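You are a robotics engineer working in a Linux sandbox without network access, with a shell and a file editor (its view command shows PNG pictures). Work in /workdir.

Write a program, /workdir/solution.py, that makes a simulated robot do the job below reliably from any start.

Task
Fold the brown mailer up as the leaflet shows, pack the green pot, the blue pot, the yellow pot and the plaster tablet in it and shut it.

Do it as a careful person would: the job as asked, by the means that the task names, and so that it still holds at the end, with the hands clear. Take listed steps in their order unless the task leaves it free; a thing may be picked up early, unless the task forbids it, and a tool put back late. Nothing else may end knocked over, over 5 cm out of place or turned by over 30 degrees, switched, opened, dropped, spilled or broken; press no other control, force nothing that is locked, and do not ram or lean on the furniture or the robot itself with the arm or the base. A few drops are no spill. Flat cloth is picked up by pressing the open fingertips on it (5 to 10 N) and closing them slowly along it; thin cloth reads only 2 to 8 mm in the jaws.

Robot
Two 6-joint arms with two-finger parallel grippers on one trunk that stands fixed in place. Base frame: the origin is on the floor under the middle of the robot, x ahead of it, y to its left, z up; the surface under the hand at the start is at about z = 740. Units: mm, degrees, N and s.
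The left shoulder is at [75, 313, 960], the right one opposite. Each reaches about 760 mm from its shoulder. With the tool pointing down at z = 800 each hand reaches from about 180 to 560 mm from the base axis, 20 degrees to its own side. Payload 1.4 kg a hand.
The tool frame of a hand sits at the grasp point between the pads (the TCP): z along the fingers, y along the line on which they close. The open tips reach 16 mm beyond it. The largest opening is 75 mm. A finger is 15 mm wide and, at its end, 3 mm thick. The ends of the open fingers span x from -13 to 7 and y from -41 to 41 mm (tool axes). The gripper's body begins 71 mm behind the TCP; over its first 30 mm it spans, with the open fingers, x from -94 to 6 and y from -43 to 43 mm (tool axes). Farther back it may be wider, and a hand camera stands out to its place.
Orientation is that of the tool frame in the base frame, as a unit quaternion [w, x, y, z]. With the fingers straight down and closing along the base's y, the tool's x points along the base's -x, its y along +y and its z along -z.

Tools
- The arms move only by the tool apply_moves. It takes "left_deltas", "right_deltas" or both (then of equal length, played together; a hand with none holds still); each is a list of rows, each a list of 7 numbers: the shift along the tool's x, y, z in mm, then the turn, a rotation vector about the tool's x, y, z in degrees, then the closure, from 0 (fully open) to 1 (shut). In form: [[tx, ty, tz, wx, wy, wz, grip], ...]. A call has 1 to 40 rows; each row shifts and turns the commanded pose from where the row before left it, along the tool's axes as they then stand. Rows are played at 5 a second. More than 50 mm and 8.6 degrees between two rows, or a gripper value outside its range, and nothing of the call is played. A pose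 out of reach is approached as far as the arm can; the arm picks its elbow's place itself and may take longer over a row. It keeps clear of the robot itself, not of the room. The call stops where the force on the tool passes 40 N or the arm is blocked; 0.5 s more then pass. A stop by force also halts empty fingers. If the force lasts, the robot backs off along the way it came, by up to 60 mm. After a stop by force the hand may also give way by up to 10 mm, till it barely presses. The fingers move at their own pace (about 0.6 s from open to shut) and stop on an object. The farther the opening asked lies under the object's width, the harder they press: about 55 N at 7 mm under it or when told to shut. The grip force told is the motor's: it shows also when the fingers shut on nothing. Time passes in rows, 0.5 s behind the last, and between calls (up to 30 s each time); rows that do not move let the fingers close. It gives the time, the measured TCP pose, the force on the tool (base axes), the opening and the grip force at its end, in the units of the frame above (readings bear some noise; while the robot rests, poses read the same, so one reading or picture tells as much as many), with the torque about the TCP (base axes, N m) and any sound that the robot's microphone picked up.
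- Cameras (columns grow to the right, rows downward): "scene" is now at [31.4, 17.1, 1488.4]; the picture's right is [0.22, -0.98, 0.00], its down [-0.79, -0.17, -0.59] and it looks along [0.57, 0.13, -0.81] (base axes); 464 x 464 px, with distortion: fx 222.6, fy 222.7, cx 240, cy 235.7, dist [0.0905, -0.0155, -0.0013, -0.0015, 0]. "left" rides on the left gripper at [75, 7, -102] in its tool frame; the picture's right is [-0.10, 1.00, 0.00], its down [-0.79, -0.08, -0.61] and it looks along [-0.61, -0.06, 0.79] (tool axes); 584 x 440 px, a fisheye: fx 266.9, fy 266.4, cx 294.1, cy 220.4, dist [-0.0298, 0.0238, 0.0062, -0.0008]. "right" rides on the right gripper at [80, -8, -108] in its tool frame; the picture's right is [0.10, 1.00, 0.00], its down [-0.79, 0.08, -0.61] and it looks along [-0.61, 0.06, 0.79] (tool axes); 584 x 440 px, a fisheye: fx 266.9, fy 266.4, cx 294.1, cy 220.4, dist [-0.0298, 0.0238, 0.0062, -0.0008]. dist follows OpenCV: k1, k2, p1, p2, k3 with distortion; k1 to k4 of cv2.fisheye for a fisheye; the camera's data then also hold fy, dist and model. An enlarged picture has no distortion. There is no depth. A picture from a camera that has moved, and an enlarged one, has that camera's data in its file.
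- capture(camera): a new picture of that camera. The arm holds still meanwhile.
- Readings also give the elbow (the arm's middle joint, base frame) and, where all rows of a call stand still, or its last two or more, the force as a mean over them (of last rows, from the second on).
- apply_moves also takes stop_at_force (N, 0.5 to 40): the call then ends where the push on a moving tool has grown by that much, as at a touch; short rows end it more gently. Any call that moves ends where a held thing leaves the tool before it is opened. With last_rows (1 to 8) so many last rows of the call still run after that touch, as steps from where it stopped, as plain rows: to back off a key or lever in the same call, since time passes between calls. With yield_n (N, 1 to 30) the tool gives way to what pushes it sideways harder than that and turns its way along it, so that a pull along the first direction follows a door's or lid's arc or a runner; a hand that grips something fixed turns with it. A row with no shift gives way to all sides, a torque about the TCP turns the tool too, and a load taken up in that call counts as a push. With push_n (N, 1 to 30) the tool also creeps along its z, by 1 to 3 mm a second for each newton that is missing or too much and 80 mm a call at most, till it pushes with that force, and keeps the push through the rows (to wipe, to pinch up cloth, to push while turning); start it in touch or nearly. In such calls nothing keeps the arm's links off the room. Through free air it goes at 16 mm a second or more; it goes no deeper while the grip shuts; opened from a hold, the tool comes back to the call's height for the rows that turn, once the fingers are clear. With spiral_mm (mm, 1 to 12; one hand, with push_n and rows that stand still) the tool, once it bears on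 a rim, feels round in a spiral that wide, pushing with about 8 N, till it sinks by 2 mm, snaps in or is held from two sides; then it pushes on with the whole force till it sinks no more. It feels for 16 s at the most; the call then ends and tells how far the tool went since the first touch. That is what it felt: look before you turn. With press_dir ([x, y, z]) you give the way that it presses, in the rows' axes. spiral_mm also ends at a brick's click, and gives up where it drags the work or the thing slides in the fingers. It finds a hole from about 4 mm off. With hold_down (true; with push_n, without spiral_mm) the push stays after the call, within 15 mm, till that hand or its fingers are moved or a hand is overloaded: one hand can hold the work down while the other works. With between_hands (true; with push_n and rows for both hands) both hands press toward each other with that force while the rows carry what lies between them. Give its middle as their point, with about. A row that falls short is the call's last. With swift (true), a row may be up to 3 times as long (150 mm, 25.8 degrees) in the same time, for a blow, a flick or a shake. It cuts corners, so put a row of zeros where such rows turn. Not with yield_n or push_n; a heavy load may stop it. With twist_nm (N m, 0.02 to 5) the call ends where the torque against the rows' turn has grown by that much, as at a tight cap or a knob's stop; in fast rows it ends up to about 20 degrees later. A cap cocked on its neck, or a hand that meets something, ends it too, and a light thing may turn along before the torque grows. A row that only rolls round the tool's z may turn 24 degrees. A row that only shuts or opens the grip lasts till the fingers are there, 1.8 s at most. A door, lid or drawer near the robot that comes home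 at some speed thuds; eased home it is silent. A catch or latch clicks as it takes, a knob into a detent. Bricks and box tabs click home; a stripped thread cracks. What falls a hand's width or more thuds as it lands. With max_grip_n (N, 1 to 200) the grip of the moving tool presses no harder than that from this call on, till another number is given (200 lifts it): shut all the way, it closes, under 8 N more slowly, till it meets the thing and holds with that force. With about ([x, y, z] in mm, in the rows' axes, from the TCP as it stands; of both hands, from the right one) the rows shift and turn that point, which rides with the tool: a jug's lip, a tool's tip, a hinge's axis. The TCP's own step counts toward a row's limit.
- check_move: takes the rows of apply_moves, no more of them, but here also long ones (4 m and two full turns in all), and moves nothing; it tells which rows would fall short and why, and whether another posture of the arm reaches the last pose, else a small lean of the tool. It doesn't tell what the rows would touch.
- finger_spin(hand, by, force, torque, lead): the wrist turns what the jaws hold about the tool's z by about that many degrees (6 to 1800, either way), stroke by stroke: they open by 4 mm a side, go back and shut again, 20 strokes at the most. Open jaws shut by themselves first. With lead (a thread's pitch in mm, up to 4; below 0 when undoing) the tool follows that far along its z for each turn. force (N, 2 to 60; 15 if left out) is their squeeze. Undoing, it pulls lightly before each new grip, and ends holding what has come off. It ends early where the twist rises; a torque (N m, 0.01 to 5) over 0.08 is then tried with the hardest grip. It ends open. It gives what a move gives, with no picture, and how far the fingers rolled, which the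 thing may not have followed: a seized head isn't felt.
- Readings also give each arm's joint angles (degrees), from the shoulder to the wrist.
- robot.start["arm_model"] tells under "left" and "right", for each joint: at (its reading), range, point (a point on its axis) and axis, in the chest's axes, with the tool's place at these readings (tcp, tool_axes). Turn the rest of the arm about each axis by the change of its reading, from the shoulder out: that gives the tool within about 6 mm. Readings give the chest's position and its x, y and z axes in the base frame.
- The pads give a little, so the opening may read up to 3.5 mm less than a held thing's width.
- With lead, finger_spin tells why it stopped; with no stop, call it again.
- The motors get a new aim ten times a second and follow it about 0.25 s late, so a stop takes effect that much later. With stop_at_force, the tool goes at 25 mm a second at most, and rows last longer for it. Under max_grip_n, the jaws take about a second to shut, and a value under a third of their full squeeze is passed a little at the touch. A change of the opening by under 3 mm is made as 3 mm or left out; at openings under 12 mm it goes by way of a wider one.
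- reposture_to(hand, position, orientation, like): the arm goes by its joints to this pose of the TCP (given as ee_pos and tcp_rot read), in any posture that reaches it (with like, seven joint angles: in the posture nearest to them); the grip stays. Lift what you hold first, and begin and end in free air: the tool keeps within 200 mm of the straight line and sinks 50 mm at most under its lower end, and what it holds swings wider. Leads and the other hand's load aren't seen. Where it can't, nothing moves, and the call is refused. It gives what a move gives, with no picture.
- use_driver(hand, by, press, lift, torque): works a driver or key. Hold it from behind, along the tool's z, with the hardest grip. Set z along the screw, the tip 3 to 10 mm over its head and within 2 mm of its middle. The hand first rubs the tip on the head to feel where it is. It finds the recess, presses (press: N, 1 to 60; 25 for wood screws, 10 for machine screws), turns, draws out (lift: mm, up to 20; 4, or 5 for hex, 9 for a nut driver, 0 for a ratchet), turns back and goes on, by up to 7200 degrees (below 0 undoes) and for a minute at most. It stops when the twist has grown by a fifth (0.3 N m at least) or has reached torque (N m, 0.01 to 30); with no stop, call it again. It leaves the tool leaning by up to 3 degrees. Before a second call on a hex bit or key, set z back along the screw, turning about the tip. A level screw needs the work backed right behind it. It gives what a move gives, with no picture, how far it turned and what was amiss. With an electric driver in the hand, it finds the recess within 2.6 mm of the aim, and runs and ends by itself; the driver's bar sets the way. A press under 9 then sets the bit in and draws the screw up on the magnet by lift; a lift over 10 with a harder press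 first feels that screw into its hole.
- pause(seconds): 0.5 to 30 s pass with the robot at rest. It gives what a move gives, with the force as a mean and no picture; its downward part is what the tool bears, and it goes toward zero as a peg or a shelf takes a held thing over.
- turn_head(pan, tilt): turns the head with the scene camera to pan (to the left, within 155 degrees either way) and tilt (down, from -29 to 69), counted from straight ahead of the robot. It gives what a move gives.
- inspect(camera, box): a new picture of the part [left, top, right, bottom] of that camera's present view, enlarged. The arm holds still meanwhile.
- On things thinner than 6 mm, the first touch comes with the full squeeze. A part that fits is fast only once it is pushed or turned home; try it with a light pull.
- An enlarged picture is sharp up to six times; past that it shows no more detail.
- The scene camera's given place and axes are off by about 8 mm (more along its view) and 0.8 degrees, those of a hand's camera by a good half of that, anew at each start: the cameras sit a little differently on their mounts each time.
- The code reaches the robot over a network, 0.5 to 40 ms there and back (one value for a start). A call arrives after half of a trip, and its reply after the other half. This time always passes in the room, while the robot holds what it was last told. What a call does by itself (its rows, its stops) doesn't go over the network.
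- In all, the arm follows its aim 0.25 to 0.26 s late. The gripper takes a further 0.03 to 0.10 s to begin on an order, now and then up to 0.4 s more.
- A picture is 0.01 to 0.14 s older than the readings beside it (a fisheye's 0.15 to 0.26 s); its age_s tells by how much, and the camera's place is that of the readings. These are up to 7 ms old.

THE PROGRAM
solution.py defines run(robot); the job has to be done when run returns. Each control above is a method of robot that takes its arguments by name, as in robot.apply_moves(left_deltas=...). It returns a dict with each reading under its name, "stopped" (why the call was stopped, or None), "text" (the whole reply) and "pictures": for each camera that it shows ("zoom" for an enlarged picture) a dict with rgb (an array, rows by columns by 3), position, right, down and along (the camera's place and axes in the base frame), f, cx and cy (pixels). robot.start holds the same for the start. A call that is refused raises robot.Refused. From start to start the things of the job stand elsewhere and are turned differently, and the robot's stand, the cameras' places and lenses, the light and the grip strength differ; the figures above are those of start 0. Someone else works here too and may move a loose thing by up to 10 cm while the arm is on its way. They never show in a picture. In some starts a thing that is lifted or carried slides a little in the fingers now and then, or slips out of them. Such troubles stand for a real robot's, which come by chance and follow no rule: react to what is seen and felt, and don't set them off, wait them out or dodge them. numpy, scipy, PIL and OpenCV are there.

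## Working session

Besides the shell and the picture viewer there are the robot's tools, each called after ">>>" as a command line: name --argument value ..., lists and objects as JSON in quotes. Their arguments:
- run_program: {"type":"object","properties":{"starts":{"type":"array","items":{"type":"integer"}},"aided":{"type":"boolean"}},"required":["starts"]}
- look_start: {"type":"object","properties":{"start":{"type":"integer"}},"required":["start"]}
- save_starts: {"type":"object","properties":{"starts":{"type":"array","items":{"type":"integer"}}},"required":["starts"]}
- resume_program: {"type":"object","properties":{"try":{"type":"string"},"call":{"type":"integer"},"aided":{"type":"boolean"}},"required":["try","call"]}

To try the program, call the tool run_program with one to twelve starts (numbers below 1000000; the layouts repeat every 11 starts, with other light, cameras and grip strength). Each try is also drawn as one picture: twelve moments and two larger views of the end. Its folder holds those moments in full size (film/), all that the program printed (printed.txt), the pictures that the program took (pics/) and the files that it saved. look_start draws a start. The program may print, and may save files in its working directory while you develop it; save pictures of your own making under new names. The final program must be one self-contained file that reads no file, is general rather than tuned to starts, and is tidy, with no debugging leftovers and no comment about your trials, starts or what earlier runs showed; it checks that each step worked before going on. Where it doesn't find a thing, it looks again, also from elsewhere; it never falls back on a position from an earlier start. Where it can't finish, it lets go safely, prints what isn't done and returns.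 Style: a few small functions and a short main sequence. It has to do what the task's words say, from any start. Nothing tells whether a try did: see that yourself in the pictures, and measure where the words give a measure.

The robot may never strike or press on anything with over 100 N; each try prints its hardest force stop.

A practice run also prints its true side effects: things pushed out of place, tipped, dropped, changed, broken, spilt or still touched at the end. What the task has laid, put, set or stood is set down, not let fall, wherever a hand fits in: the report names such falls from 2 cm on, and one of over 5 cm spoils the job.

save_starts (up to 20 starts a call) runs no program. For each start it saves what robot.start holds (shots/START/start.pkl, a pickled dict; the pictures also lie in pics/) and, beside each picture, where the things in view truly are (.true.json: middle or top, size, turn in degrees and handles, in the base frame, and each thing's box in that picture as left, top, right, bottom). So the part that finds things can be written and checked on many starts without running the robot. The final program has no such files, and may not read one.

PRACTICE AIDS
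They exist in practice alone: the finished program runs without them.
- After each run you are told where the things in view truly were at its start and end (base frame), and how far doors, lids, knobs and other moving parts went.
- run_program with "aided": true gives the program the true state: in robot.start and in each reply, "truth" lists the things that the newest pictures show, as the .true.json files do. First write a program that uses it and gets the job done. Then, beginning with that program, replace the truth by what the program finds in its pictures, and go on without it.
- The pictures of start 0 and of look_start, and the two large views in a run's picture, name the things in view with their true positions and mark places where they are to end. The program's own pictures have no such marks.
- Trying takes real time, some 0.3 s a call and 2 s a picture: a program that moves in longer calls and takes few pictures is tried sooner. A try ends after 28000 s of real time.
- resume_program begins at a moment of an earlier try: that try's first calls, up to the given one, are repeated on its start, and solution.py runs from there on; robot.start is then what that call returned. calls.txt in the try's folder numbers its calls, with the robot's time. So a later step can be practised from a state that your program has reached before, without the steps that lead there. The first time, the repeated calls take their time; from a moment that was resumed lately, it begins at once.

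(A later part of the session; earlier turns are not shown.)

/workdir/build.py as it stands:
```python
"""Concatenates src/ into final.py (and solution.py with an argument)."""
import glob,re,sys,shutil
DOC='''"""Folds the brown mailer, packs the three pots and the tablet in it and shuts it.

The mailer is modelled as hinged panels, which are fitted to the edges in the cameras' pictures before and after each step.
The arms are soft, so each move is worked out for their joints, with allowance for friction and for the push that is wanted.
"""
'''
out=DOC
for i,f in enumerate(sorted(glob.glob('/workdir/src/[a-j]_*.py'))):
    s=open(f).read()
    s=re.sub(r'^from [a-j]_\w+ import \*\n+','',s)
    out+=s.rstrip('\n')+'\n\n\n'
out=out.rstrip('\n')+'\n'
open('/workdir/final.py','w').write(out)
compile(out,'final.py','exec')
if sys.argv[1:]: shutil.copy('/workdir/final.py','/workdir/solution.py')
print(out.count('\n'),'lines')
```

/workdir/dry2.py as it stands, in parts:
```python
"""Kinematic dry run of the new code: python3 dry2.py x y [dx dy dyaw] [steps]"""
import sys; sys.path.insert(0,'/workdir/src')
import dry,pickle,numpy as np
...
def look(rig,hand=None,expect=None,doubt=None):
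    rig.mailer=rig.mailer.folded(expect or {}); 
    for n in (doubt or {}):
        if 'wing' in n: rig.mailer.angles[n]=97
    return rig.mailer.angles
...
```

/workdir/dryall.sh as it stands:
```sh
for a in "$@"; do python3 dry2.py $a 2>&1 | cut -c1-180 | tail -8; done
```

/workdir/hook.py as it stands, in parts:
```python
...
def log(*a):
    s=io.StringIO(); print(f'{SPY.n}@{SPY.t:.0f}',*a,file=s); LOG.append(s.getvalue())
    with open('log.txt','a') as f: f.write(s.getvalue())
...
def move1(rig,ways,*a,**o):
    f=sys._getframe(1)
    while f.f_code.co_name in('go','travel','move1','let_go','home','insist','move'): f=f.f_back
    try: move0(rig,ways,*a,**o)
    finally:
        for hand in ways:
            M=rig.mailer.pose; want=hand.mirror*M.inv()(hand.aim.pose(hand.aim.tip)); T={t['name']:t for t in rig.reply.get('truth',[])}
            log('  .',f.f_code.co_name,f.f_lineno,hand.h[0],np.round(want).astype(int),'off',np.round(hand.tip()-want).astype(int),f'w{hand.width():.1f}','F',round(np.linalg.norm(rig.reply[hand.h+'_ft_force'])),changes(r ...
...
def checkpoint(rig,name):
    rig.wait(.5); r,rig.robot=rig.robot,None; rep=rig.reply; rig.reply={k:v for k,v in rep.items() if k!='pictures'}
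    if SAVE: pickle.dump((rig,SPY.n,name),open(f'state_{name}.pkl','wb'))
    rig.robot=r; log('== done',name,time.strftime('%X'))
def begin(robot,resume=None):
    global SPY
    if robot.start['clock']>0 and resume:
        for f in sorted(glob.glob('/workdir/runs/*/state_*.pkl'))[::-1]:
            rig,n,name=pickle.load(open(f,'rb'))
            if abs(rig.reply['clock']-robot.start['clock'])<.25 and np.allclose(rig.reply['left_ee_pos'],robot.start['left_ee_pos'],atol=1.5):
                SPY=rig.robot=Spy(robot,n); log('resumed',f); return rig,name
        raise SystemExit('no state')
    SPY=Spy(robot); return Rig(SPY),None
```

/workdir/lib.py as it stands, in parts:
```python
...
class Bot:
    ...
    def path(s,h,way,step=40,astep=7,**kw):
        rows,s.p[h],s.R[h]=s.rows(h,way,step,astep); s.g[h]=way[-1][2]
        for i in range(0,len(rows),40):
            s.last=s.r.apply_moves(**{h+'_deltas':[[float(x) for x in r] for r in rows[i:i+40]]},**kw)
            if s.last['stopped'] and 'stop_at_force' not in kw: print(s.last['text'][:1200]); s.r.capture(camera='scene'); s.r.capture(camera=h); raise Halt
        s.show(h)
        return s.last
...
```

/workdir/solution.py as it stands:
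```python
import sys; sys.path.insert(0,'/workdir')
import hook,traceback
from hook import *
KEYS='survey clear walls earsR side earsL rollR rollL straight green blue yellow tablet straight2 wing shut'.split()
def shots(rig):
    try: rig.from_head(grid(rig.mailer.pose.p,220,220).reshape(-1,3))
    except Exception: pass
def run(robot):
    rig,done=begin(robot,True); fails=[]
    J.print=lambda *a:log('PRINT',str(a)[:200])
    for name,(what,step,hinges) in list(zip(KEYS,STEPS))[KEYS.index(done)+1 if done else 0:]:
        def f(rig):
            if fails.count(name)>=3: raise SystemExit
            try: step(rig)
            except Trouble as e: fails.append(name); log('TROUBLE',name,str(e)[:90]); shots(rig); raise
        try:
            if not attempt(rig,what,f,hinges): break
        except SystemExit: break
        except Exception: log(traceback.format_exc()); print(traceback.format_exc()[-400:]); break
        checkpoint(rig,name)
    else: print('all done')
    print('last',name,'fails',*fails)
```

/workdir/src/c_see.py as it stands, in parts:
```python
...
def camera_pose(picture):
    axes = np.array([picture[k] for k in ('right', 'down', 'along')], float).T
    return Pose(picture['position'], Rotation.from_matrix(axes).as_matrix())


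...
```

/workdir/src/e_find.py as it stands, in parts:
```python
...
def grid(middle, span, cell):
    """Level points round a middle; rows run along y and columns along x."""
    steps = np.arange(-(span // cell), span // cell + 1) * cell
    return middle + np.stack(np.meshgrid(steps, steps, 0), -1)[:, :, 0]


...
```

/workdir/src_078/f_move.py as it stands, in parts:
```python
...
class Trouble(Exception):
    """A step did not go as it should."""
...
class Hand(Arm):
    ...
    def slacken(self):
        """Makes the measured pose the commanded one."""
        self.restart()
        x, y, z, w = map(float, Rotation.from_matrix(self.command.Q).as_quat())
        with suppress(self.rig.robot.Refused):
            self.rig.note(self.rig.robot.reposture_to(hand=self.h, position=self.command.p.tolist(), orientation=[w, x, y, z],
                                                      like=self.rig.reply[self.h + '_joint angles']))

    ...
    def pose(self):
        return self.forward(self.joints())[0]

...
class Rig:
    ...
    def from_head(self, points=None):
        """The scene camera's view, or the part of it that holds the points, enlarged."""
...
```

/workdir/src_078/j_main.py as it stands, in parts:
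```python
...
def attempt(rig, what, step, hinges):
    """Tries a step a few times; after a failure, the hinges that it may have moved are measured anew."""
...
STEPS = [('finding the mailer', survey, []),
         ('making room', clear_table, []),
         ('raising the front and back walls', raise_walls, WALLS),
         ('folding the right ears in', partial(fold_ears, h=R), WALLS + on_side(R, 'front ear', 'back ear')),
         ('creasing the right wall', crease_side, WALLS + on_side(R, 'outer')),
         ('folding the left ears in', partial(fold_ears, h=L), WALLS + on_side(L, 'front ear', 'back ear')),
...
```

```bash
cd /workdir; cat > main_dev.py <<'E'
import sys; sys.path.insert(0,'/workdir')
import hook,traceback,random
from hook import *
FUZZ=.3
KEYS='survey clear walls earsR side earsL rollR rollL straight green blue yellow tablet straight2 wing shut'.split()
MOVES=dict(walls=20,earsR=10,side=7,earsL=17,rollR=17,rollL=11,straight=12,green=12,blue=12,yellow=12,tablet=12,wing=12,shut=34)
def shots(rig):
    try: rig.from_head(grid(rig.mailer.pose.p,220,220).reshape(-1,3))
    except Exception: pass
LEFT=[0]; move2=Rig.move
def fuzzed(rig,ways,*a,**o):
    move2(rig,ways,*a,**o); LEFT[0]-=1
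    if LEFT[0]==0:
        for h in ways: h.slacken()
        raise Trouble('INJECTED')
Rig.move=fuzzed
def run(robot):
    rig,done=begin(robot,True); fails=[]
    J.print=lambda *a:log('PRINT',str(a)[:200])
    rnd=random.Random(os.getcwd()+str(robot.start['left_ee_pos'])+str(robot.start['pictures']['scene']['position']) if not done else 0)
    for name,(what,step,hinges) in list(zip(KEYS,STEPS))[KEYS.index(done)+1 if done else 0:]:
        LEFT[0]=0
        if FUZZ and name in MOVES and (name=='shut' or rnd.random()<FUZZ): LEFT[0]=rnd.randint(12 if name=='shut' else 2,MOVES[name])
        def f(rig):
            if fails.count(name)>=3: raise SystemExit
            try: step(rig)
            except Trouble as e: LEFT[0]=0; fails.append(name); log('TROUBLE',name,str(e)[:90]); shots(rig); raise
        try:
            if not attempt(rig,what,f,hinges): break
        except SystemExit: break
        except Exception: log(traceback.format_exc()); print(traceback.format_exc()[-400:]); break
        LEFT[0]=0; checkpoint(rig,name)
    else: print('all done')
    print('last',name,'fails',*fails)
E
sed -i "s/'go','travel','move1','let_go','home','insist','move'/'go','travel','move1','let_go','home','insist','move','fuzzed'/" hook.py
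cp main_dev.py solution.py; python3 - <<'E'
import re,collections
c=collections.Counter();n=0;last=None
for l in open('/workdir/runs/078_start19/log.txt'):
    if ' . ' in l and l.split()[0]!=last: n+=1; last=l.split()[0]
    if '== done' in l: print(l.split()[3],n,end='; '); n=0
E
sed -i "s/        if 'wing' in n: rig.mailer.angles\[n\]=97/        if 'wing' in n: rig.mailer.angles[n]=97/" dry2.py; sh dryall.sh "400 25 0 0 0" "400 -45 20 -10 -6" "420 25 25 15 3"
```

```text
survey 14; clear 16; walls 23; earsR 8; side 6; earsL 14; rollR 17; rollL 13; straight 11; green 10; blue 11; yellow 11; tablet 11; straight2 0; wing 10; shut 32; cmd 400.0 25.0 [0.0, 0.0, 0.0] calls 171 time 423
phys 400.0 25.0 [0.0, 0.0, 0.0] calls 171 time 397
cmd 400.0 -45.0 [20.0, -10.0, -6.0] calls 183 time 433
phys 400.0 -45.0 [20.0, -10.0, -6.0] calls 183 time 408
cmd 420.0 25.0 [25.0, 15.0, 3.0] calls 181 time 436
phys 420.0 25.0 [25.0, 15.0, 3.0] calls 181 time 408
```

```bash
cd /workdir && ls && cat main_dev.py && wc -l src/* && cat build.py
```

```text
__pycache__
all_scene.png
build.py
cal3.pkl
calib.pkl
camfit.pkl
camfit2.pkl
clear.py
d1.txt
d2.txt
dev.py
dry.py
dry2.py
dryall.sh
exp_front.py
final.py
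guard.pkl
hook.py
kin.py
last_backup.pkl
last_caught.pkl
last_clickL.pkl
last_clickR.pkl
last_earsL.pkl
last_earsR.pkl
last_earsR2.pkl
last_flap.pkl
last_half.pkl
last_leftup.pkl
last_over.pkl
last_packed.pkl
last_pinchB.pkl
last_pinched.pkl
last_preR.pkl
last_rails.pkl
last_rightup.pkl
last_rollL.pkl
last_rollR.pkl
last_rolled.pkl
last_rolled2.pkl
last_rolledL.pkl
last_seatedR.pkl
last_shut.pkl
last_straight.pkl
last_top.pkl
last_touch.pkl
last_up.pkl
last_vgrip.pkl
last_walls.pkl
last_wingR.pkl
last_wings.pkl
lg.py
lib.py
log.pkl
m.png
m2.png
main_dev.py
model.py
mont.py
old_state_walls.pkl
pics
rect.py
runs
s2.py
shots
showlog.py
solution.py
src
src_072
src_075
src_076
src_078
start0
state_backup.pkl
state_caught.pkl
state_clickL.pkl
state_clickR.pkl
state_earsL.pkl
state_earsR.pkl
state_earsR2.pkl
state_flap.pkl
state_flat.pkl
state_half.pkl
state_leftup.pkl
state_over.pkl
state_packed.pkl
state_pinchB.pkl
state_pinched.pkl
state_preR.pkl
state_rails.pkl
state_rightup.pkl
state_rollL.pkl
state_rollR.pkl
state_rolled.pkl
state_rolled2.pkl
state_rolledL.pkl
state_seatedR.pkl
state_shut.pkl
state_straight.pkl
state_top.pkl
state_touch.pkl
state_up.pkl
state_vgrip.pkl
state_walls.pkl
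state_wingR.pkl
state_wings.pkl
steps.py
stiff.pkl
t1.py
t10.py
t11.py
t12.py
t13.py
t14.py
t15.py
t16.py
t17.py
t18.py
t19.py
t2.py
t20.py
t21.py
t22.py
t23.py
t24.py
t25.py
t26.py
t27.py
t3.py
t4.py
t5.py
t6.py
t7.py
t8.py
t9.py
x_lift.py
import sys; sys.path.insert(0,'/workdir')
import hook,traceback,random
from hook import *
FUZZ=.3
KEYS='survey clear walls earsR side earsL rollR rollL straight green blue yellow tablet straight2 wing shut'.split()
MOVES=dict(walls=20,earsR=10,side=7,earsL=17,rollR=17,rollL=11,straight=12,green=12,blue=12,yellow=12,tablet=12,wing=12,shut=34)
def shots(rig):
    try: rig.from_head(grid(rig.mailer.pose.p,220,220).reshape(-1,3))
    except Exception: pass
LEFT=[0]; move2=Rig.move
def fuzzed(rig,ways,*a,**o):
    move2(rig,ways,*a,**o); LEFT[0]-=1
    if LEFT[0]==0:
        for h in ways: h.slacken()
        raise Trouble('INJECTED')
Rig.move=fuzzed
def run(robot):
    rig,done=begin(robot,True); fails=[]
    J.print=lambda *a:log('PRINT',str(a)[:200])
    rnd=random.Random(os.getcwd()+str(robot.start['left_ee_pos'])+str(robot.start['pictures']['scene']['position']) if not done else 0)
    for name,(what,step,hinges) in list(zip(KEYS,STEPS))[KEYS.index(done)+1 if done else 0:]:
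        LEFT[0]=0
        if FUZZ and name in MOVES and (name=='shut' or rnd.random()<FUZZ): LEFT[0]=rnd.randint(12 if name=='shut' else 2,MOVES[name])
        def f(rig):
            if fails.count(name)>=3: raise SystemExit
            try: step(rig)
            except Trouble as e: LEFT[0]=0; fails.append(name); log('TROUBLE',name,str(e)[:90]); shots(rig); raise
        try:
            if not attempt(rig,what,f,hinges): break
        except SystemExit: break
        except Exception: log(traceback.format_exc()); print(traceback.format_exc()[-400:]); break
        LEFT[0]=0; checkpoint(rig,name)
    else: print('all done')
    print('last',name,'fails',*fails)
      0 src/__pycache__
     81 src/a_geom.py
    162 src/b_card.py
    153 src/c_see.py
     99 src/d_arm.py
     92 src/e_find.py
    250 src/f_move.py
    277 src/g_lay.py
    312 src/h_fold.py
    204 src/i_shut.py
     75 src/j_main.py
   1705 totalwc: src/__pycache__: Is a directory
```

```bash
cd /workdir && cat src/j_main.py && cat hook.py
```

```text
from i_shut import *

# ---------------------------------------------------------------- the job

def put_back(rig):
    """Returns a thing that is still in a hand to where it came from."""
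    load, rig.load = rig.load, None
    if load and load.hand.width() > 20:
        hand, held = load[:2]
        hand.go(carrying(hand, held, (hand.pose() @ held).p * (1, 1, 0) + (TABLE + 70) * Z, bearing(hand.aim.pose.Q[:, 1])))
        carry(*load, 70)
        set_down(rig, *load)


def lower_mailer(rig):
    """Sets the mailer down if the holder has it lifted."""
    holder, rig.holder = rig.holder, None
    if holder and holder.hand.width() > 1 and holder.hand.pose().p[2] > TABLE + 60:
        holder.go((45, 75, 0), (20, 85, 0), (0, 85, 5))


def make_safe(rig):
    """Sets down what the hands hold and takes them clear."""
    first, second = sorted(rig.hands.values(), key=lambda hand: any(user and user.hand is hand for user in (rig.holder, rig.load)))
    actions = [first.withdraw, partial(put_back, rig), partial(lower_mailer, rig), second.withdraw]
    for i, action in enumerate(actions):
        try:
            action()
        except (Trouble, rig.robot.Refused) as trouble:
            print('while letting go:', trouble)
            if i < 8:
                actions.append(action)


def attempt(rig, what, step, hinges):
    """Tries a step a few times; after a failure, the hinges that it may have moved are measured anew."""
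    for rig.tries in range(4):
        try:
            if rig.tries and hinges:
                rig.look(doubt=dict.fromkeys(hinges, (0, 125)))
            step(rig)
            return True
        except (Trouble, rig.robot.Refused) as trouble:
            print(f'{what}: {trouble}')
            make_safe(rig)
    return False


def on_side(h, *panels):
    return [f'{h} {panel}' for panel in panels]


WALLS = ['back', 'front']
STEPS = [('finding the mailer', survey, []),
         ('making room', clear_table, []),
         ('raising the front and back walls', raise_walls, WALLS),
         ('folding the right ears in', partial(fold_ears, h=R), WALLS + on_side(R, 'front ear', 'back ear')),
         ('creasing the right wall', crease_side, WALLS + on_side(R, 'outer')),
         ('folding the left ears in', partial(fold_ears, h=L), WALLS + on_side(L, 'front ear', 'back ear')),
         ('rolling the right wall over', roll_right, WALLS + on_side(R, 'outer', 'top', 'inner')),
         ('rolling the left wall over', roll_left, on_side(L, 'outer', 'top', 'inner')),
         ('setting the tray straight', straighten, ['lid']),
         *[(f'packing the {name}', partial(pack, name=name), ['lid']) for name in THINGS],
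         ('setting the tray straight again', straighten, ['lid']),
         ('folding the right wing', partial(fold_wing, h=R), ['lid', 'flap', 'right wing']),
         ('shutting the lid', shut, ['lid', 'flap', 'right wing', 'left wing'])]


def run(robot):
    rig = Rig(robot)
    for i, step in enumerate(STEPS):
        if not attempt(rig, *step):
            print('Not done:', '; '.join(what for what, _, _ in STEPS[i:]))
            return
    print('The mailer is folded, packed and shut.')
"""Development wrapper: logs truth beside estimates, saves states and the data of each look."""
import sys,pickle,glob,os,io,re; sys.path.insert(0,'/workdir/src')
import j_main as J, f_move as F, g_lay as G
from j_main import *
np.set_printoptions(precision=1,suppress=True,linewidth=220)
TN={n:'brown mailer '+{'front':'front wall','back':'back wall','flap':'tuck flap'}.get(n,n.replace('outer','outer wall').replace('inner','inner wall').replace('top','wall top').replace('wing','lid wing')) for n in HINGES}
short=lambda n:n.replace('left ','L').replace('right ','R').replace('front ear','fe').replace('back ear','be').replace('outer','out').replace('inner','in').replace('front','F').replace('back','B')
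class Spy:
    def __init__(s,robot,n=0): s.r=robot; s.n=n; s.start=robot.start; s.Refused=robot.Refused; s.truth={}; s.t=robot.start['clock']
    def __getattr__(s,name):
        def f(**k):
            r=getattr(s.r,name)(**k); s.n+=name!='check_move'; s.t=r.get('clock',s.t)
            if name in('capture','inspect'): s.truth.update({t['name']:t for t in r.get('truth',[])})
            for k in r:
                if 'leant' in k or 'out of reach' in k or k=='heard': log('  !',k,str(r[k])[:110])
            return r
        return f
LOG=[]; SPY=None; SAVE=True
def log(*a):
    s=io.StringIO(); print(f'{SPY.n}@{SPY.t:.0f}',*a,file=s); LOG.append(s.getvalue())
    with open('log.txt','a') as f: f.write(s.getvalue())
def truth_of(T):
    t=T.get('brown mailer'); return (on_table(*t['centre'][:2],t['yaw']) if t else None),{n:T[TN[n]]['now'] for n in HINGES if TN[n] in T and 'now' in T[TN[n]]}
look0,settle0=Rig.look,F.settle; VIEWS=[]
def settle1(views,m,doubt):
    r=settle0(views,m,doubt); VIEWS.append(([(v.lens,v.pose,v.spheres) for v in views],m,doubt,r)); return r
F.settle=settle1
def look1(rig,hand=None,expect=None,doubt=None):
    SPY.truth={}; VIEWS.clear()
    try: return look0(rig,hand,expect,doubt)
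    finally:
        if VIEWS:
            m,q=max((v[3] for v in VIEWS),key=lambda r:r[1]); tp,ta=truth_of(SPY.truth)
            if SAVE: pickle.dump((VIEWS[0],tp,ta,getattr(rig,'gauge',None)),open(f'look{SPY.n:04d}.pkl','wb'))
            e=(getattr(rig,'gauge',Pose())@m.pose).minus(tp)[[0,1,5]] if tp else ''
            log('look',sys._getframe(1).f_code.co_name,hand.h[0] if hand else '-',f'q{q:.2f}'+'*'*(len(VIEWS)>1),np.round([*m.pose.p[:2],yaw_of(m.pose)]).astype(int),'err',e,' '.join(f'{short(n)}{a:.0f}'+(f'/{ta[n]:.0f}' if n in ta and abs(ta[n]-a)>3 else '' if n in ta else '?') for n,a in m.angles.items() if abs(a)>4 or abs(ta.get(n,0))>4))
Rig.look=look1
SEEN={}
def changes(rig):
    ta=truth_of({t['name']:t for t in rig.reply.get('truth',[])})[1]; out=[]
    for n,a in ta.items():
        if abs(a-SEEN.get(n,0))>1.9: out.append(f'{short(n)}{a:.0f}'); SEEN[n]=a
    return ' '.join(out)
move0=Rig.move
def move1(rig,ways,*a,**o):
    f=sys._getframe(1)
    while f.f_code.co_name in('go','travel','move1','let_go','home','insist','move','fuzzed'): f=f.f_back
    try: move0(rig,ways,*a,**o)
    finally:
        for hand in ways:
            M=rig.mailer.pose; want=hand.mirror*M.inv()(hand.aim.pose(hand.aim.tip)); T={t['name']:t for t in rig.reply.get('truth',[])}
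            log('  .',f.f_code.co_name,f.f_lineno,hand.h[0],np.round(want).astype(int),'off',np.round(hand.tip()-want).astype(int),f'w{hand.width():.1f}','F',round(np.linalg.norm(rig.reply[hand.h+'_ft_force'])),changes(rig))
Rig.move=move1
cal0=G.calibrate
def cal1(arms,blank,S):
    r=cal0(arms,blank,S); rig=arms[L].rig; tp=truth_of(SPY.truth)[0]
    if tp: rig.gauge=tp@r[0].inv()
    log('cal',len(S),round(r[2].cost),r[0].minus(tp)[[0,1,5]] if tp else '',r[1].p,*[(a.error,(a.told_mount.inv()@a.mount).p) for a in arms.values()]); return r
G.calibrate=cal1
def checkpoint(rig,name):
    rig.wait(.5); r,rig.robot=rig.robot,None; rep=rig.reply; rig.reply={k:v for k,v in rep.items() if k!='pictures'}
    if SAVE: pickle.dump((rig,SPY.n,name),open(f'state_{name}.pkl','wb'))
    rig.robot=r; log('== done',name,time.strftime('%X'))
def begin(robot,resume=None):
    global SPY
    if robot.start['clock']>0 and resume:
        for f in sorted(glob.glob('/workdir/runs/*/state_*.pkl'))[::-1]:
            rig,n,name=pickle.load(open(f,'rb'))
            if abs(rig.reply['clock']-robot.start['clock'])<.25 and np.allclose(rig.reply['left_ee_pos'],robot.start['left_ee_pos'],atol=1.5):
                SPY=rig.robot=Spy(robot,n); log('resumed',f); return rig,name
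        raise SystemExit('no state')
    SPY=Spy(robot); return Rig(SPY),None
```

```bash
cd /workdir && sed -i 's/^MOVES=.*/MOVES=dict(walls=23,earsR=8,side=6,earsL=14,rollR=17,rollL=13,straight=11,green=10,blue=10,yellow=10,tablet=10,wing=10,shut=32)/' main_dev.py && cp main_dev.py solution.py && cp -r src src_079 && cat src/a_geom.py src/b_card.py src/c_see.py
```

```text
import re
import time
from collections import namedtuple
from contextlib import suppress
from functools import partial
from itertools import accumulate, product

import cv2
import numpy as np
from scipy.optimize import least_squares
from scipy.spatial.distance import cdist
from scipy.spatial.transform import Rotation

L, R = 'left', 'right'
SIGN = {L: -1, R: 1}
OTHER = {L: R, R: L}
X, Y, Z = np.eye(3)
TABLE = 740


# ---------------------------------------------------------------- geometry

def vec(*a):
    return np.array(a, float).ravel()


def unit(v):
    return v / np.linalg.norm(v, axis=-1, keepdims=True)


def turn(*rotvec):
    """The rotation matrix of a rotation vector in degrees."""
    return cv2.Rodrigues(np.radians(vec(*rotvec)))[0]


def rotvec(Q):
    return np.degrees(Rotation.from_matrix(Q).as_rotvec())


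def heading(deg):
    return vec(np.cos(np.radians(deg)), np.sin(np.radians(deg)), 0)


def bearing(v):
    return np.degrees(np.arctan2(v[1], v[0]))


def wrap(deg, period=360):
    return (deg + period / 2) % period - period / 2


class Pose:
    """A rigid motion; calling it maps points."""

    def __init__(self, p=(0, 0, 0), Q=np.eye(3)):
        self.p, self.Q = vec(*p), Q

    def __call__(self, P):
        return np.asarray(P, float) @ self.Q.T + self.p

    def __matmul__(self, other):
        return Pose(self(other.p), self.Q @ other.Q)

    def inv(self):
        return Pose(-self.Q.T @ self.p, self.Q.T)

    def moved(self, d, about):
        """Shifted by d[:3] and turned by d[3:] about a point."""
        Q = turn(d[3:])
        return Pose(about + Q @ (self.p - about) + d[:3], Q @ self.Q)

    def minus(self, other):
        return np.r_[self.p - other.p, rotvec(self.Q @ other.Q.T)]


def nudge(d):
    return Pose(d[:3], turn(d[3:]))


def on_table(x, y, yaw):
    return Pose((x, y, TABLE), turn(0, 0, yaw))
from a_geom import *

# ---------------------------------------------------------------- the mailer
# Its frame: origin on the table under the middle of the base, u to the right, v towards the lid, z up.

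def both_sides(points):
    return points + [(-u, v) for u, v in points[::-1]]


def make_panels():
    """name: (parent, a point of the hinge, the way out from the hinge, outline in the flat blank)"""
    panels = {
        'base': (None, (0, 0), (0, 0), both_sides([(103.3, -49.2), (103.3, 49)])),
        'front': ('base', (0, -49.2), (0, -1), both_sides([(2, -89), (8, -92), (11, -100), (99.7, -100), (99.7, -49.2)])),
        'back': ('base', (0, 49), (0, 1), both_sides([(99.7, 49), (99.7, 100.3)])),
        'lid': ('back', (0, 100.3), (0, 1), both_sides([(91.7, 100.3), (91.7, 194.4)])),
        'flap': ('lid', (0, 194.4), (0, 1), both_sides([(87, 194.4), (87, 219), (84, 230), (77, 237), (67, 240)]))}
    ear = [(99.7, 51), (140, 51), (144.5, 55), (144.5, 82), (120, 97), (99.7, 98)]
    for h, s in SIGN.items():
        for name, parent, u, outline in (
                ('front ear', 'front', 99.7, [(u, -v) for u, v in ear]),
                ('back ear', 'back', 99.7, ear),
                ('outer', 'base', 103.3, [(103.3, -50), (154.5, -50), (154.5, 50), (103.3, 50)]),
                ('top', h + ' outer', 154.5, [(154.5, -46), (161.2, -46), (161.2, 46), (154.5, 46)]),
                ('inner', h + ' top', 161.2, [(161.2, -46), (210, -43.5), (210, -10), (212.5, -10),
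                                              (212.5, 10), (210, 10), (210, 43.5), (161.2, 46)]),
                ('wing', 'lid', 91.7, [(91.7, 103), (107, 109), (119, 119), (128, 132), (133, 146), (133, 174), (91.7, 189)])):
            panels[f'{h} {name}'] = (parent, (s * u, 0), (s, 0), [(s * a, b) for a, b in outline])
    return panels


PANELS = make_panels()
NAMES = list(PANELS)
HINGES = NAMES[1:]
MIDDLE = vec(0, 45, 0)            # of the flat blank
HINGE_POINT = np.array([(*PANELS[n][1], 0) for n in HINGES])
HINGE_AXIS = np.cross([(*PANELS[n][2], 0) for n in HINGES], Z)
RIM, FOLD, DARK = range(3)        # kinds of edge: card against the room, card against card, a finger's
OUTLINES = [np.c_[p[3], np.zeros(len(p[3]))] for p in PANELS.values()]


def make_tables():
    """Which hinges move each panel, a map of the flat blank, and samples of the panels' edges."""
    chain, chart, edges = np.eye(len(NAMES)), np.full((400, 480), 255, np.uint8), []
    for k, (parent, _, _, _) in enumerate(PANELS.values()):
        if parent:
            chain[k] += chain[NAMES.index(parent)]
        P = OUTLINES[k]
        cv2.fillPoly(chart, [np.int32((P[:, :2] + (240, 130)) * 8)], k, shift=3)
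        sense = np.sign(np.cross(P, np.roll(P, -1, 0))[:, 2].sum())
        for a, b in zip(P, np.roll(P, -1, 0)):
            n = round(np.linalg.norm(b - a) / 5)
            edges += [(k, *(a + (b - a) * (i + .5) / n), *(sense * unit(b - a))) for i in range(n)]
    edges = np.array(edges)
    return chain, chart, edges[:, 0].astype(int), edges[:, 1:4], edges[:, 4:]


CHAIN, CHART, EDGE_PANEL, EDGE_POINT, EDGE_WAY = make_tables()


def panel_at(flat):
    """The index of the panel at points of the flat blank, 255 for none."""
    i = np.clip(np.rint(flat[..., :2] + (240, 130)), 0, (479, 399)).astype(int)
    return CHART[i[..., 1], i[..., 0]]


EDGE_NEXT = panel_at(EDGE_POINT + 1.6 * np.cross(EDGE_WAY, Z))


def cast(poses, eye, P):
    """For rays from eye through P: the distance at which each meets each panel, inf where it misses."""
    rays, reach = unit(P - eye), np.full((len(poses), len(P)), np.inf)
    for k, pose in enumerate(poses):
        e, d = pose.inv()(eye), rays @ pose.Q
        t = -e[2] / np.where(np.abs(d[:, 2]) < 1e-6, 1e-6, d[:, 2])
        hit = (t > 0) & (panel_at(e + d * t[:, None]) == k)
        reach[k, hit] = t[hit]
    return reach


def rigid_motion(P, about):
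    """How points move per mm of shift and per degree of turn about a point."""
    arms = np.radians(np.cross(np.eye(3), (P - about)[:, None]))
    return np.concatenate([np.broadcast_to(np.eye(3), arms.shape), arms], 1)


class Mailer:
    """Where the mailer lies and how far each hinge is folded."""

    def __init__(self, pose, angles=None):
        self.pose, self.angles = pose, {**dict.fromkeys(HINGES, 0.), **(angles or {})}

    def folded(self, angles):
        return Mailer(self.pose, {**self.angles, **angles})

    def moved(self, d):
        return Mailer(self.pose.moved(d[:6], self.pose.p), {n: self.angles[n] + a for n, a in zip(HINGES, d[6:])})

    def panels(self):
        """The pose of each panel: from the flat blank to the room."""
        poses = {'base': self.pose @ Pose((0, 0, 1.5))}
        for name, p, axis in zip(HINGES, HINGE_POINT, HINGE_AXIS):
            Q = turn(axis * self.angles[name])
            poses[name] = poses[PANELS[name][0]] @ Pose(p - Q @ p, Q)
        return list(poses.values())

    def place(self, name, u, v):
        """Where a point of a panel in the flat blank now is, in the mailer's frame."""
        return self.pose.inv()(self.panels()[NAMES.index(name)]((u, v, 0)))

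    def points(self):
        return np.vstack([pose(EDGE_POINT[EDGE_PANEL == k][::2]) for k, pose in enumerate(self.panels())])

    def solids(self):
        return [self.pose.inv()(pose(P)) for pose, P in zip(self.panels(), OUTLINES)]

    def edges(self, eye):
        """The edges seen from eye: their places, ways out, kinds, and how they move with pose and hinges."""
        poses, k = self.panels(), EDGE_PANEL
        Q, p = np.array([t.Q for t in poses]), np.array([t.p for t in poses])
        P, way = np.einsum('nij,nj->ni', Q[k], EDGE_POINT) + p[k], np.einsum('nij,nj->ni', Q[k], EDGE_WAY)
        normal, ray, far = Q[k, :, 2], unit(P - eye), np.linalg.norm(P - eye, axis=1)
        out = unit(np.cross(way, ray))
        out *= np.sign((out * np.cross(way, normal)).sum(1))[:, None]
        joined = EDGE_NEXT < 255
        flush = joined & (np.abs((Q[EDGE_NEXT % 255, :, 2] * normal).sum(1)) > .85)
        hits = cast(poses, eye, P)
        hits[k, np.arange(len(k))] = np.inf
        shown = ~flush & (hits.min(0) > far - 4) & (np.abs((way * ray).sum(1)) < .93)
        k, P, out, normal, joined, far = (a[shown] for a in (k, P, out, normal, joined, far))
        P = P + out * np.where(joined, 1.5, 1.5 * np.abs((out * normal).sum(1)))[:, None]
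        behind = np.minimum(cast(poses, eye, P + out * 1.5), cast(poses, eye, P + out * 4.5))
        beside = np.abs(normal @ Q[:, :, 2].T).T > .97
        plain = (beside & (np.abs(behind - far) < 9)).any(0)
        axes, points = np.einsum('nij,nj->ni', Q[1:], HINGE_AXIS), np.einsum('nij,nj->ni', Q[1:], HINGE_POINT) + p[1:]
        swing = np.radians(np.cross(axes, P[:, None] - points)) * CHAIN[k, 1:, None]
        motion = np.concatenate([rigid_motion(P, self.pose.p), swing], 1)
        return tuple(a[~plain] for a in (P, out, np.where(np.isinf(behind.min(0)), RIM, FOLD), motion))


FINGER_OUTLINE = np.array([(6, 14.7, -30), (6, 10.2, -20), (6, 6.7, -10), (6, 5.1, 0), (6, 3.6, 8), (6, 2.4, 13.5), (6, .2, 14.3),
                           (-4.6, 0, 15.5), (-11.5, 0, 8), (-18.4, 0, 0), (-24.8, 0, -10), (-31, 0, -20)])


class Fingers:
    """The outline of a hand's fingers as its own camera sees it."""

    def __init__(self, pose, width):
        self.pose, self.width = pose, width

    def moved(self, d):
        return Fingers(self.pose.moved(d, self.pose.p), self.width)

    def edges(self, eye):
        P, out = [], []
        for s in (-1, 1):
            line = self.pose((FINGER_OUTLINE + (0, self.width / 2, 0)) * (1, s, 1))
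            for a, b in zip(line, line[1:]):
                for t in (.17, .5, .83):
                    P.append(a + (b - a) * t)
                    out.append(s * unit(np.cross(P[-1] - eye, b - a)))
        return np.array(P), np.array(out), np.full(len(P), DARK), rigid_motion(np.array(P), self.pose.p)
from b_card import *

# ---------------------------------------------------------------- pictures

CARD_TINT = vec(.165, .245)       # log(R/G), log(G/B) of the card against white


def sample(image, uv):
    """The image at pixel places (rows of points), nan outside."""
    uv = np.nan_to_num(uv - .5).astype(np.float32)
    return cv2.remap(image, uv[..., 0], uv[..., 1], cv2.INTER_LINEAR, borderValue=(np.nan,) * 4)


def project(c, pose, P):
    """The pixels at which a lens with a pose sees points."""
    x, y, z = np.moveaxis(pose.inv()(P), -1, 0)
    if c.get('model') == 'fisheye':
        r = np.hypot(x, y) + 1e-9
        t = np.minimum(np.arctan2(r, z), 1.5)
        k = t * np.polyval([*c['dist'][::-1], 1], t * t) / r
        a, b = x * k, y * k
    else:
        a, b = x / np.maximum(z, 1), y / np.maximum(z, 1)
        k1, k2, p1, p2, k3 = c.get('dist', [0] * 5)
        rr = a * a + b * b
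        k = np.polyval([k3, k2, k1, 1], np.minimum(rr, 3))
        a, b = a * k + 2 * p1 * a * b + p2 * (rr + 2 * a * a), b * k + p1 * (rr + 2 * b * b) + 2 * p2 * a * b
    return np.stack([c['cx'] + c['f'] * a, c['cy'] + c.get('fy', c['f']) * b], -1)


class View:
    """A picture, its camera's pose, and the spheres round the robot's parts that may hide things."""

    def __init__(self, picture, pose=None, spheres=np.zeros((0, 4))):
        self.lens, self.pose, self.spheres = picture, pose or camera_pose(picture), spheres
        x = np.log(cv2.GaussianBlur(picture['rgb'].astype(np.float32), (0, 0), .8) + 6)
        tint = -np.diff(x, axis=2)
        white = (x[..., 1] > np.log(95)) & (np.abs(tint).max(2) < .2)
        self.tint = tint - (np.median(tint[white][::7], 0) if white.any() else 0)
        self.light = x[..., 1] - (np.median(x[..., 1][white][::7]) if white.any() else 5)
        brown = self.tint @ (CARD_TINT / (CARD_TINT @ CARD_TINT))
        stray = np.abs(self.tint @ (unit(CARD_TINT)[::-1] * (1, -1)))
        self.brown = (np.clip(brown, 0, 1.4) * (stray < .07 + .04 * brown) * (brown < 3)).astype(np.float32)
        self.brown[x[..., 1] < np.log(15)] = np.nan

    def project(self, P):
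        return project(self.lens, self.pose, P)

    def hidden(self, P, margin=0):
        """Which points have a part of the robot in front of them."""
        ray, C = P - self.pose.p, self.spheres[:, :3] - self.pose.p
        along = unit(ray) @ C.T
        near = (C * C).sum(1) - along ** 2 < (self.spheres[:, 3] + margin * np.linalg.norm(C, axis=1)) ** 2
        return (near & (along > 0) & (along < np.linalg.norm(ray, axis=1)[:, None] + self.spheres[:, 3])).any(1)


def camera_pose(picture):
    axes = np.array([picture[k] for k in ('right', 'down', 'along')], float).T
    return Pose(picture['position'], Rotation.from_matrix(axes).as_matrix())


def edge_offsets(view, P, out, kind, reach):
    """How many mm outside each place the picture has its edge, how sure that is, and the way in which it is measured."""
    uv = view.project(P)
    slope = np.stack([view.project(P + d) - uv for d in np.eye(3)], -1)
    along = unit(np.einsum('nij,nj->ni', slope, np.cross(out, P - view.pose.p)))
    normal = along[:, ::-1] * (1, -1)
    way = np.einsum('ni,nij->nj', normal, slope)
    scale = np.linalg.norm(way, axis=1) * np.sign((way * out).sum(1))
    pixel = np.maximum(1 / np.abs(scale), reach / 14)
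    n = int(np.clip(reach / np.median(pixel), 2, 14))
    steps = np.arange(-n - 3, n + 4)
    line = uv[:, None] + (normal * (scale * pixel)[:, None])[:, None] * steps[:, None]
    brown, light = (sum(sample(m, line + along[:, None] * d) for d in (-1.2, 1.2)) / 2 for m in (view.brown, view.light))
    kind = kind[:, None]
    value = np.where(kind == RIM, brown, np.where(kind == FOLD, light * 4, -2 * np.exp(light)))

    def sides(b):
        return (b[:, :-6] + b[:, 1:-5] + b[:, 2:-4]) / 3, (b[:, 4:-2] + b[:, 5:-1] + b[:, 6:]) / 3

    fall, (inside, outside) = np.subtract(*sides(value)), sides(brown)
    fall = np.where(kind == FOLD, np.minimum(np.abs(fall), 1 + np.abs(fall) / 10) * (inside > .6) * (outside > .6), fall)
    fall = np.nan_to_num(fall * np.where(kind == RIM, outside < .6, (kind == FOLD) | (sides(light)[0] < -.7)))
    best, rows = np.argmax(fall - .3 * np.abs(steps[3:-3]) / n, 1), np.arange(len(P))
    window = value[rows[:, None], best[:, None] + np.arange(7)]
    high, low = window[:, :2].mean(1)[:, None], window[:, 5:].mean(1)[:, None]
    part = np.clip((window[:, 1:6] - low) / np.where(high == low, 1, high - low), 0, 1).sum(1)
    sure = np.clip(fall[rows, best] / .3 - 1, 0, 1) * np.where(kind[:, 0] == FOLD, .5, 1)
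    seen = np.isfinite(brown[:, n + 3]) | (kind[:, 0] == DARK)
    return np.nan_to_num(best - n + part - 2.5) * pixel, sure, way / scale[:, None], seen


def measure(view, model, reach, shift=0):
    """The model's edges in a view: their offsets, weights, kinds, and their rates with the model's values and a shift."""
    P, out, kind, motion = model.edges(view.pose.p - shift)
    keep = ~view.hidden(P + shift, .02) | (kind == DARK)
    if keep.sum() < 3:
        return np.zeros(0), np.zeros(0), np.zeros(0), np.zeros((0, motion.shape[1])), np.zeros((0, 3))
    offset, sure, way, seen = edge_offsets(view, P[keep] + shift, out[keep], kind[keep], reach)
    return tuple(a[seen] for a in (offset, sure, kind[keep], np.einsum('ni,nji->nj', way, motion[keep]), way))


def fit(views, model, slack, reaches=(20, 14, 9, 6, 4, 3)):
    """Moves the model, within about its slack, till its edges lie on those of the views; the first view sets the place.

    Gives the model and the information matrix of its values."""
    n = len(slack)
    stiff = vec(*slack, *[2.5] * (3 * len(views) - 3)) ** -2
    d = np.zeros(len(stiff))
    for reach in reaches:
        now, shifts, parts = model.moved(d[:n]), np.r_[0, 0, 0, d[n:]].reshape(-1, 3), []
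        for i, view in enumerate(views):
            offset, sure, _, rate, way = measure(view, now, reach, shifts[i])
            parts.append((offset, sure, np.c_[rate, np.kron(np.eye(len(views))[i, 1:], way)]))
        offset, sure, J = map(np.concatenate, zip(*parts))
        step = 0 * d
        for i in range(1, 5):
            w = sure / (1 + ((offset - J @ step) / max(1.5, reach / 2 / i)) ** 2) ** 2 / 3
            info = J.T @ (J * w[:, None]) + np.diag(stiff)
            step = np.linalg.solve(info, J.T @ (w * offset) - stiff * d)
        d += step
    return model.moved(d[:n]), np.linalg.inv(np.linalg.inv(info)[:n, :n])


def support(views, model, within=2.5):
    """How many of the model's edge samples the views bear out, and how many they should."""
    found = due = 0
    for view in views:
        offset, sure, kind, _, _ = measure(view, model, within * 1.5)
        found += (sure * np.exp(-(offset / within) ** 2)).sum()
        due += np.where(kind == FOLD, .35, 1).sum()
    return found, due


def settle(views, mailer, doubt):
    """The mailer fitted to the views, with doubtful hinges searched over their ranges; and the share of its edges found."""
    def slack(loose):
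        return np.r_[15, 15, 1, .5, .5, 6, [loose if n in doubt else 5 if abs(mailer.angles[n]) > 6 else 2 for n in HINGES]]

    def merit(m, within=2.5):
        found, due = support(views, m, within)
        return found - .3 * due

    mailer = fit(views, mailer, slack(20), (24, 18, 12, 8, 6, 4, 3))[0]
    for name in doubt:
        names = [name] + [n for n in doubt if PANELS[n][0] == name][:1]
        choices = product(*([mailer.angles[n], *range(doubt[n][0], doubt[n][1] + 1, 5 * len(names))] for n in names))
        best = max((mailer.folded(dict(zip(names, angles))) for angles in choices), key=partial(merit, within=2.5 * len(names)))
        mailer = max(mailer, fit(views, best, slack(10), (9, 6, 4, 3))[0], key=merit) if len(names) > 1 else best
    if doubt:
        mailer = fit(views, mailer, slack(5), (6, 4, 3))[0]
    found, due = support(views, mailer)
    return mailer, found / max(due, 30)
```

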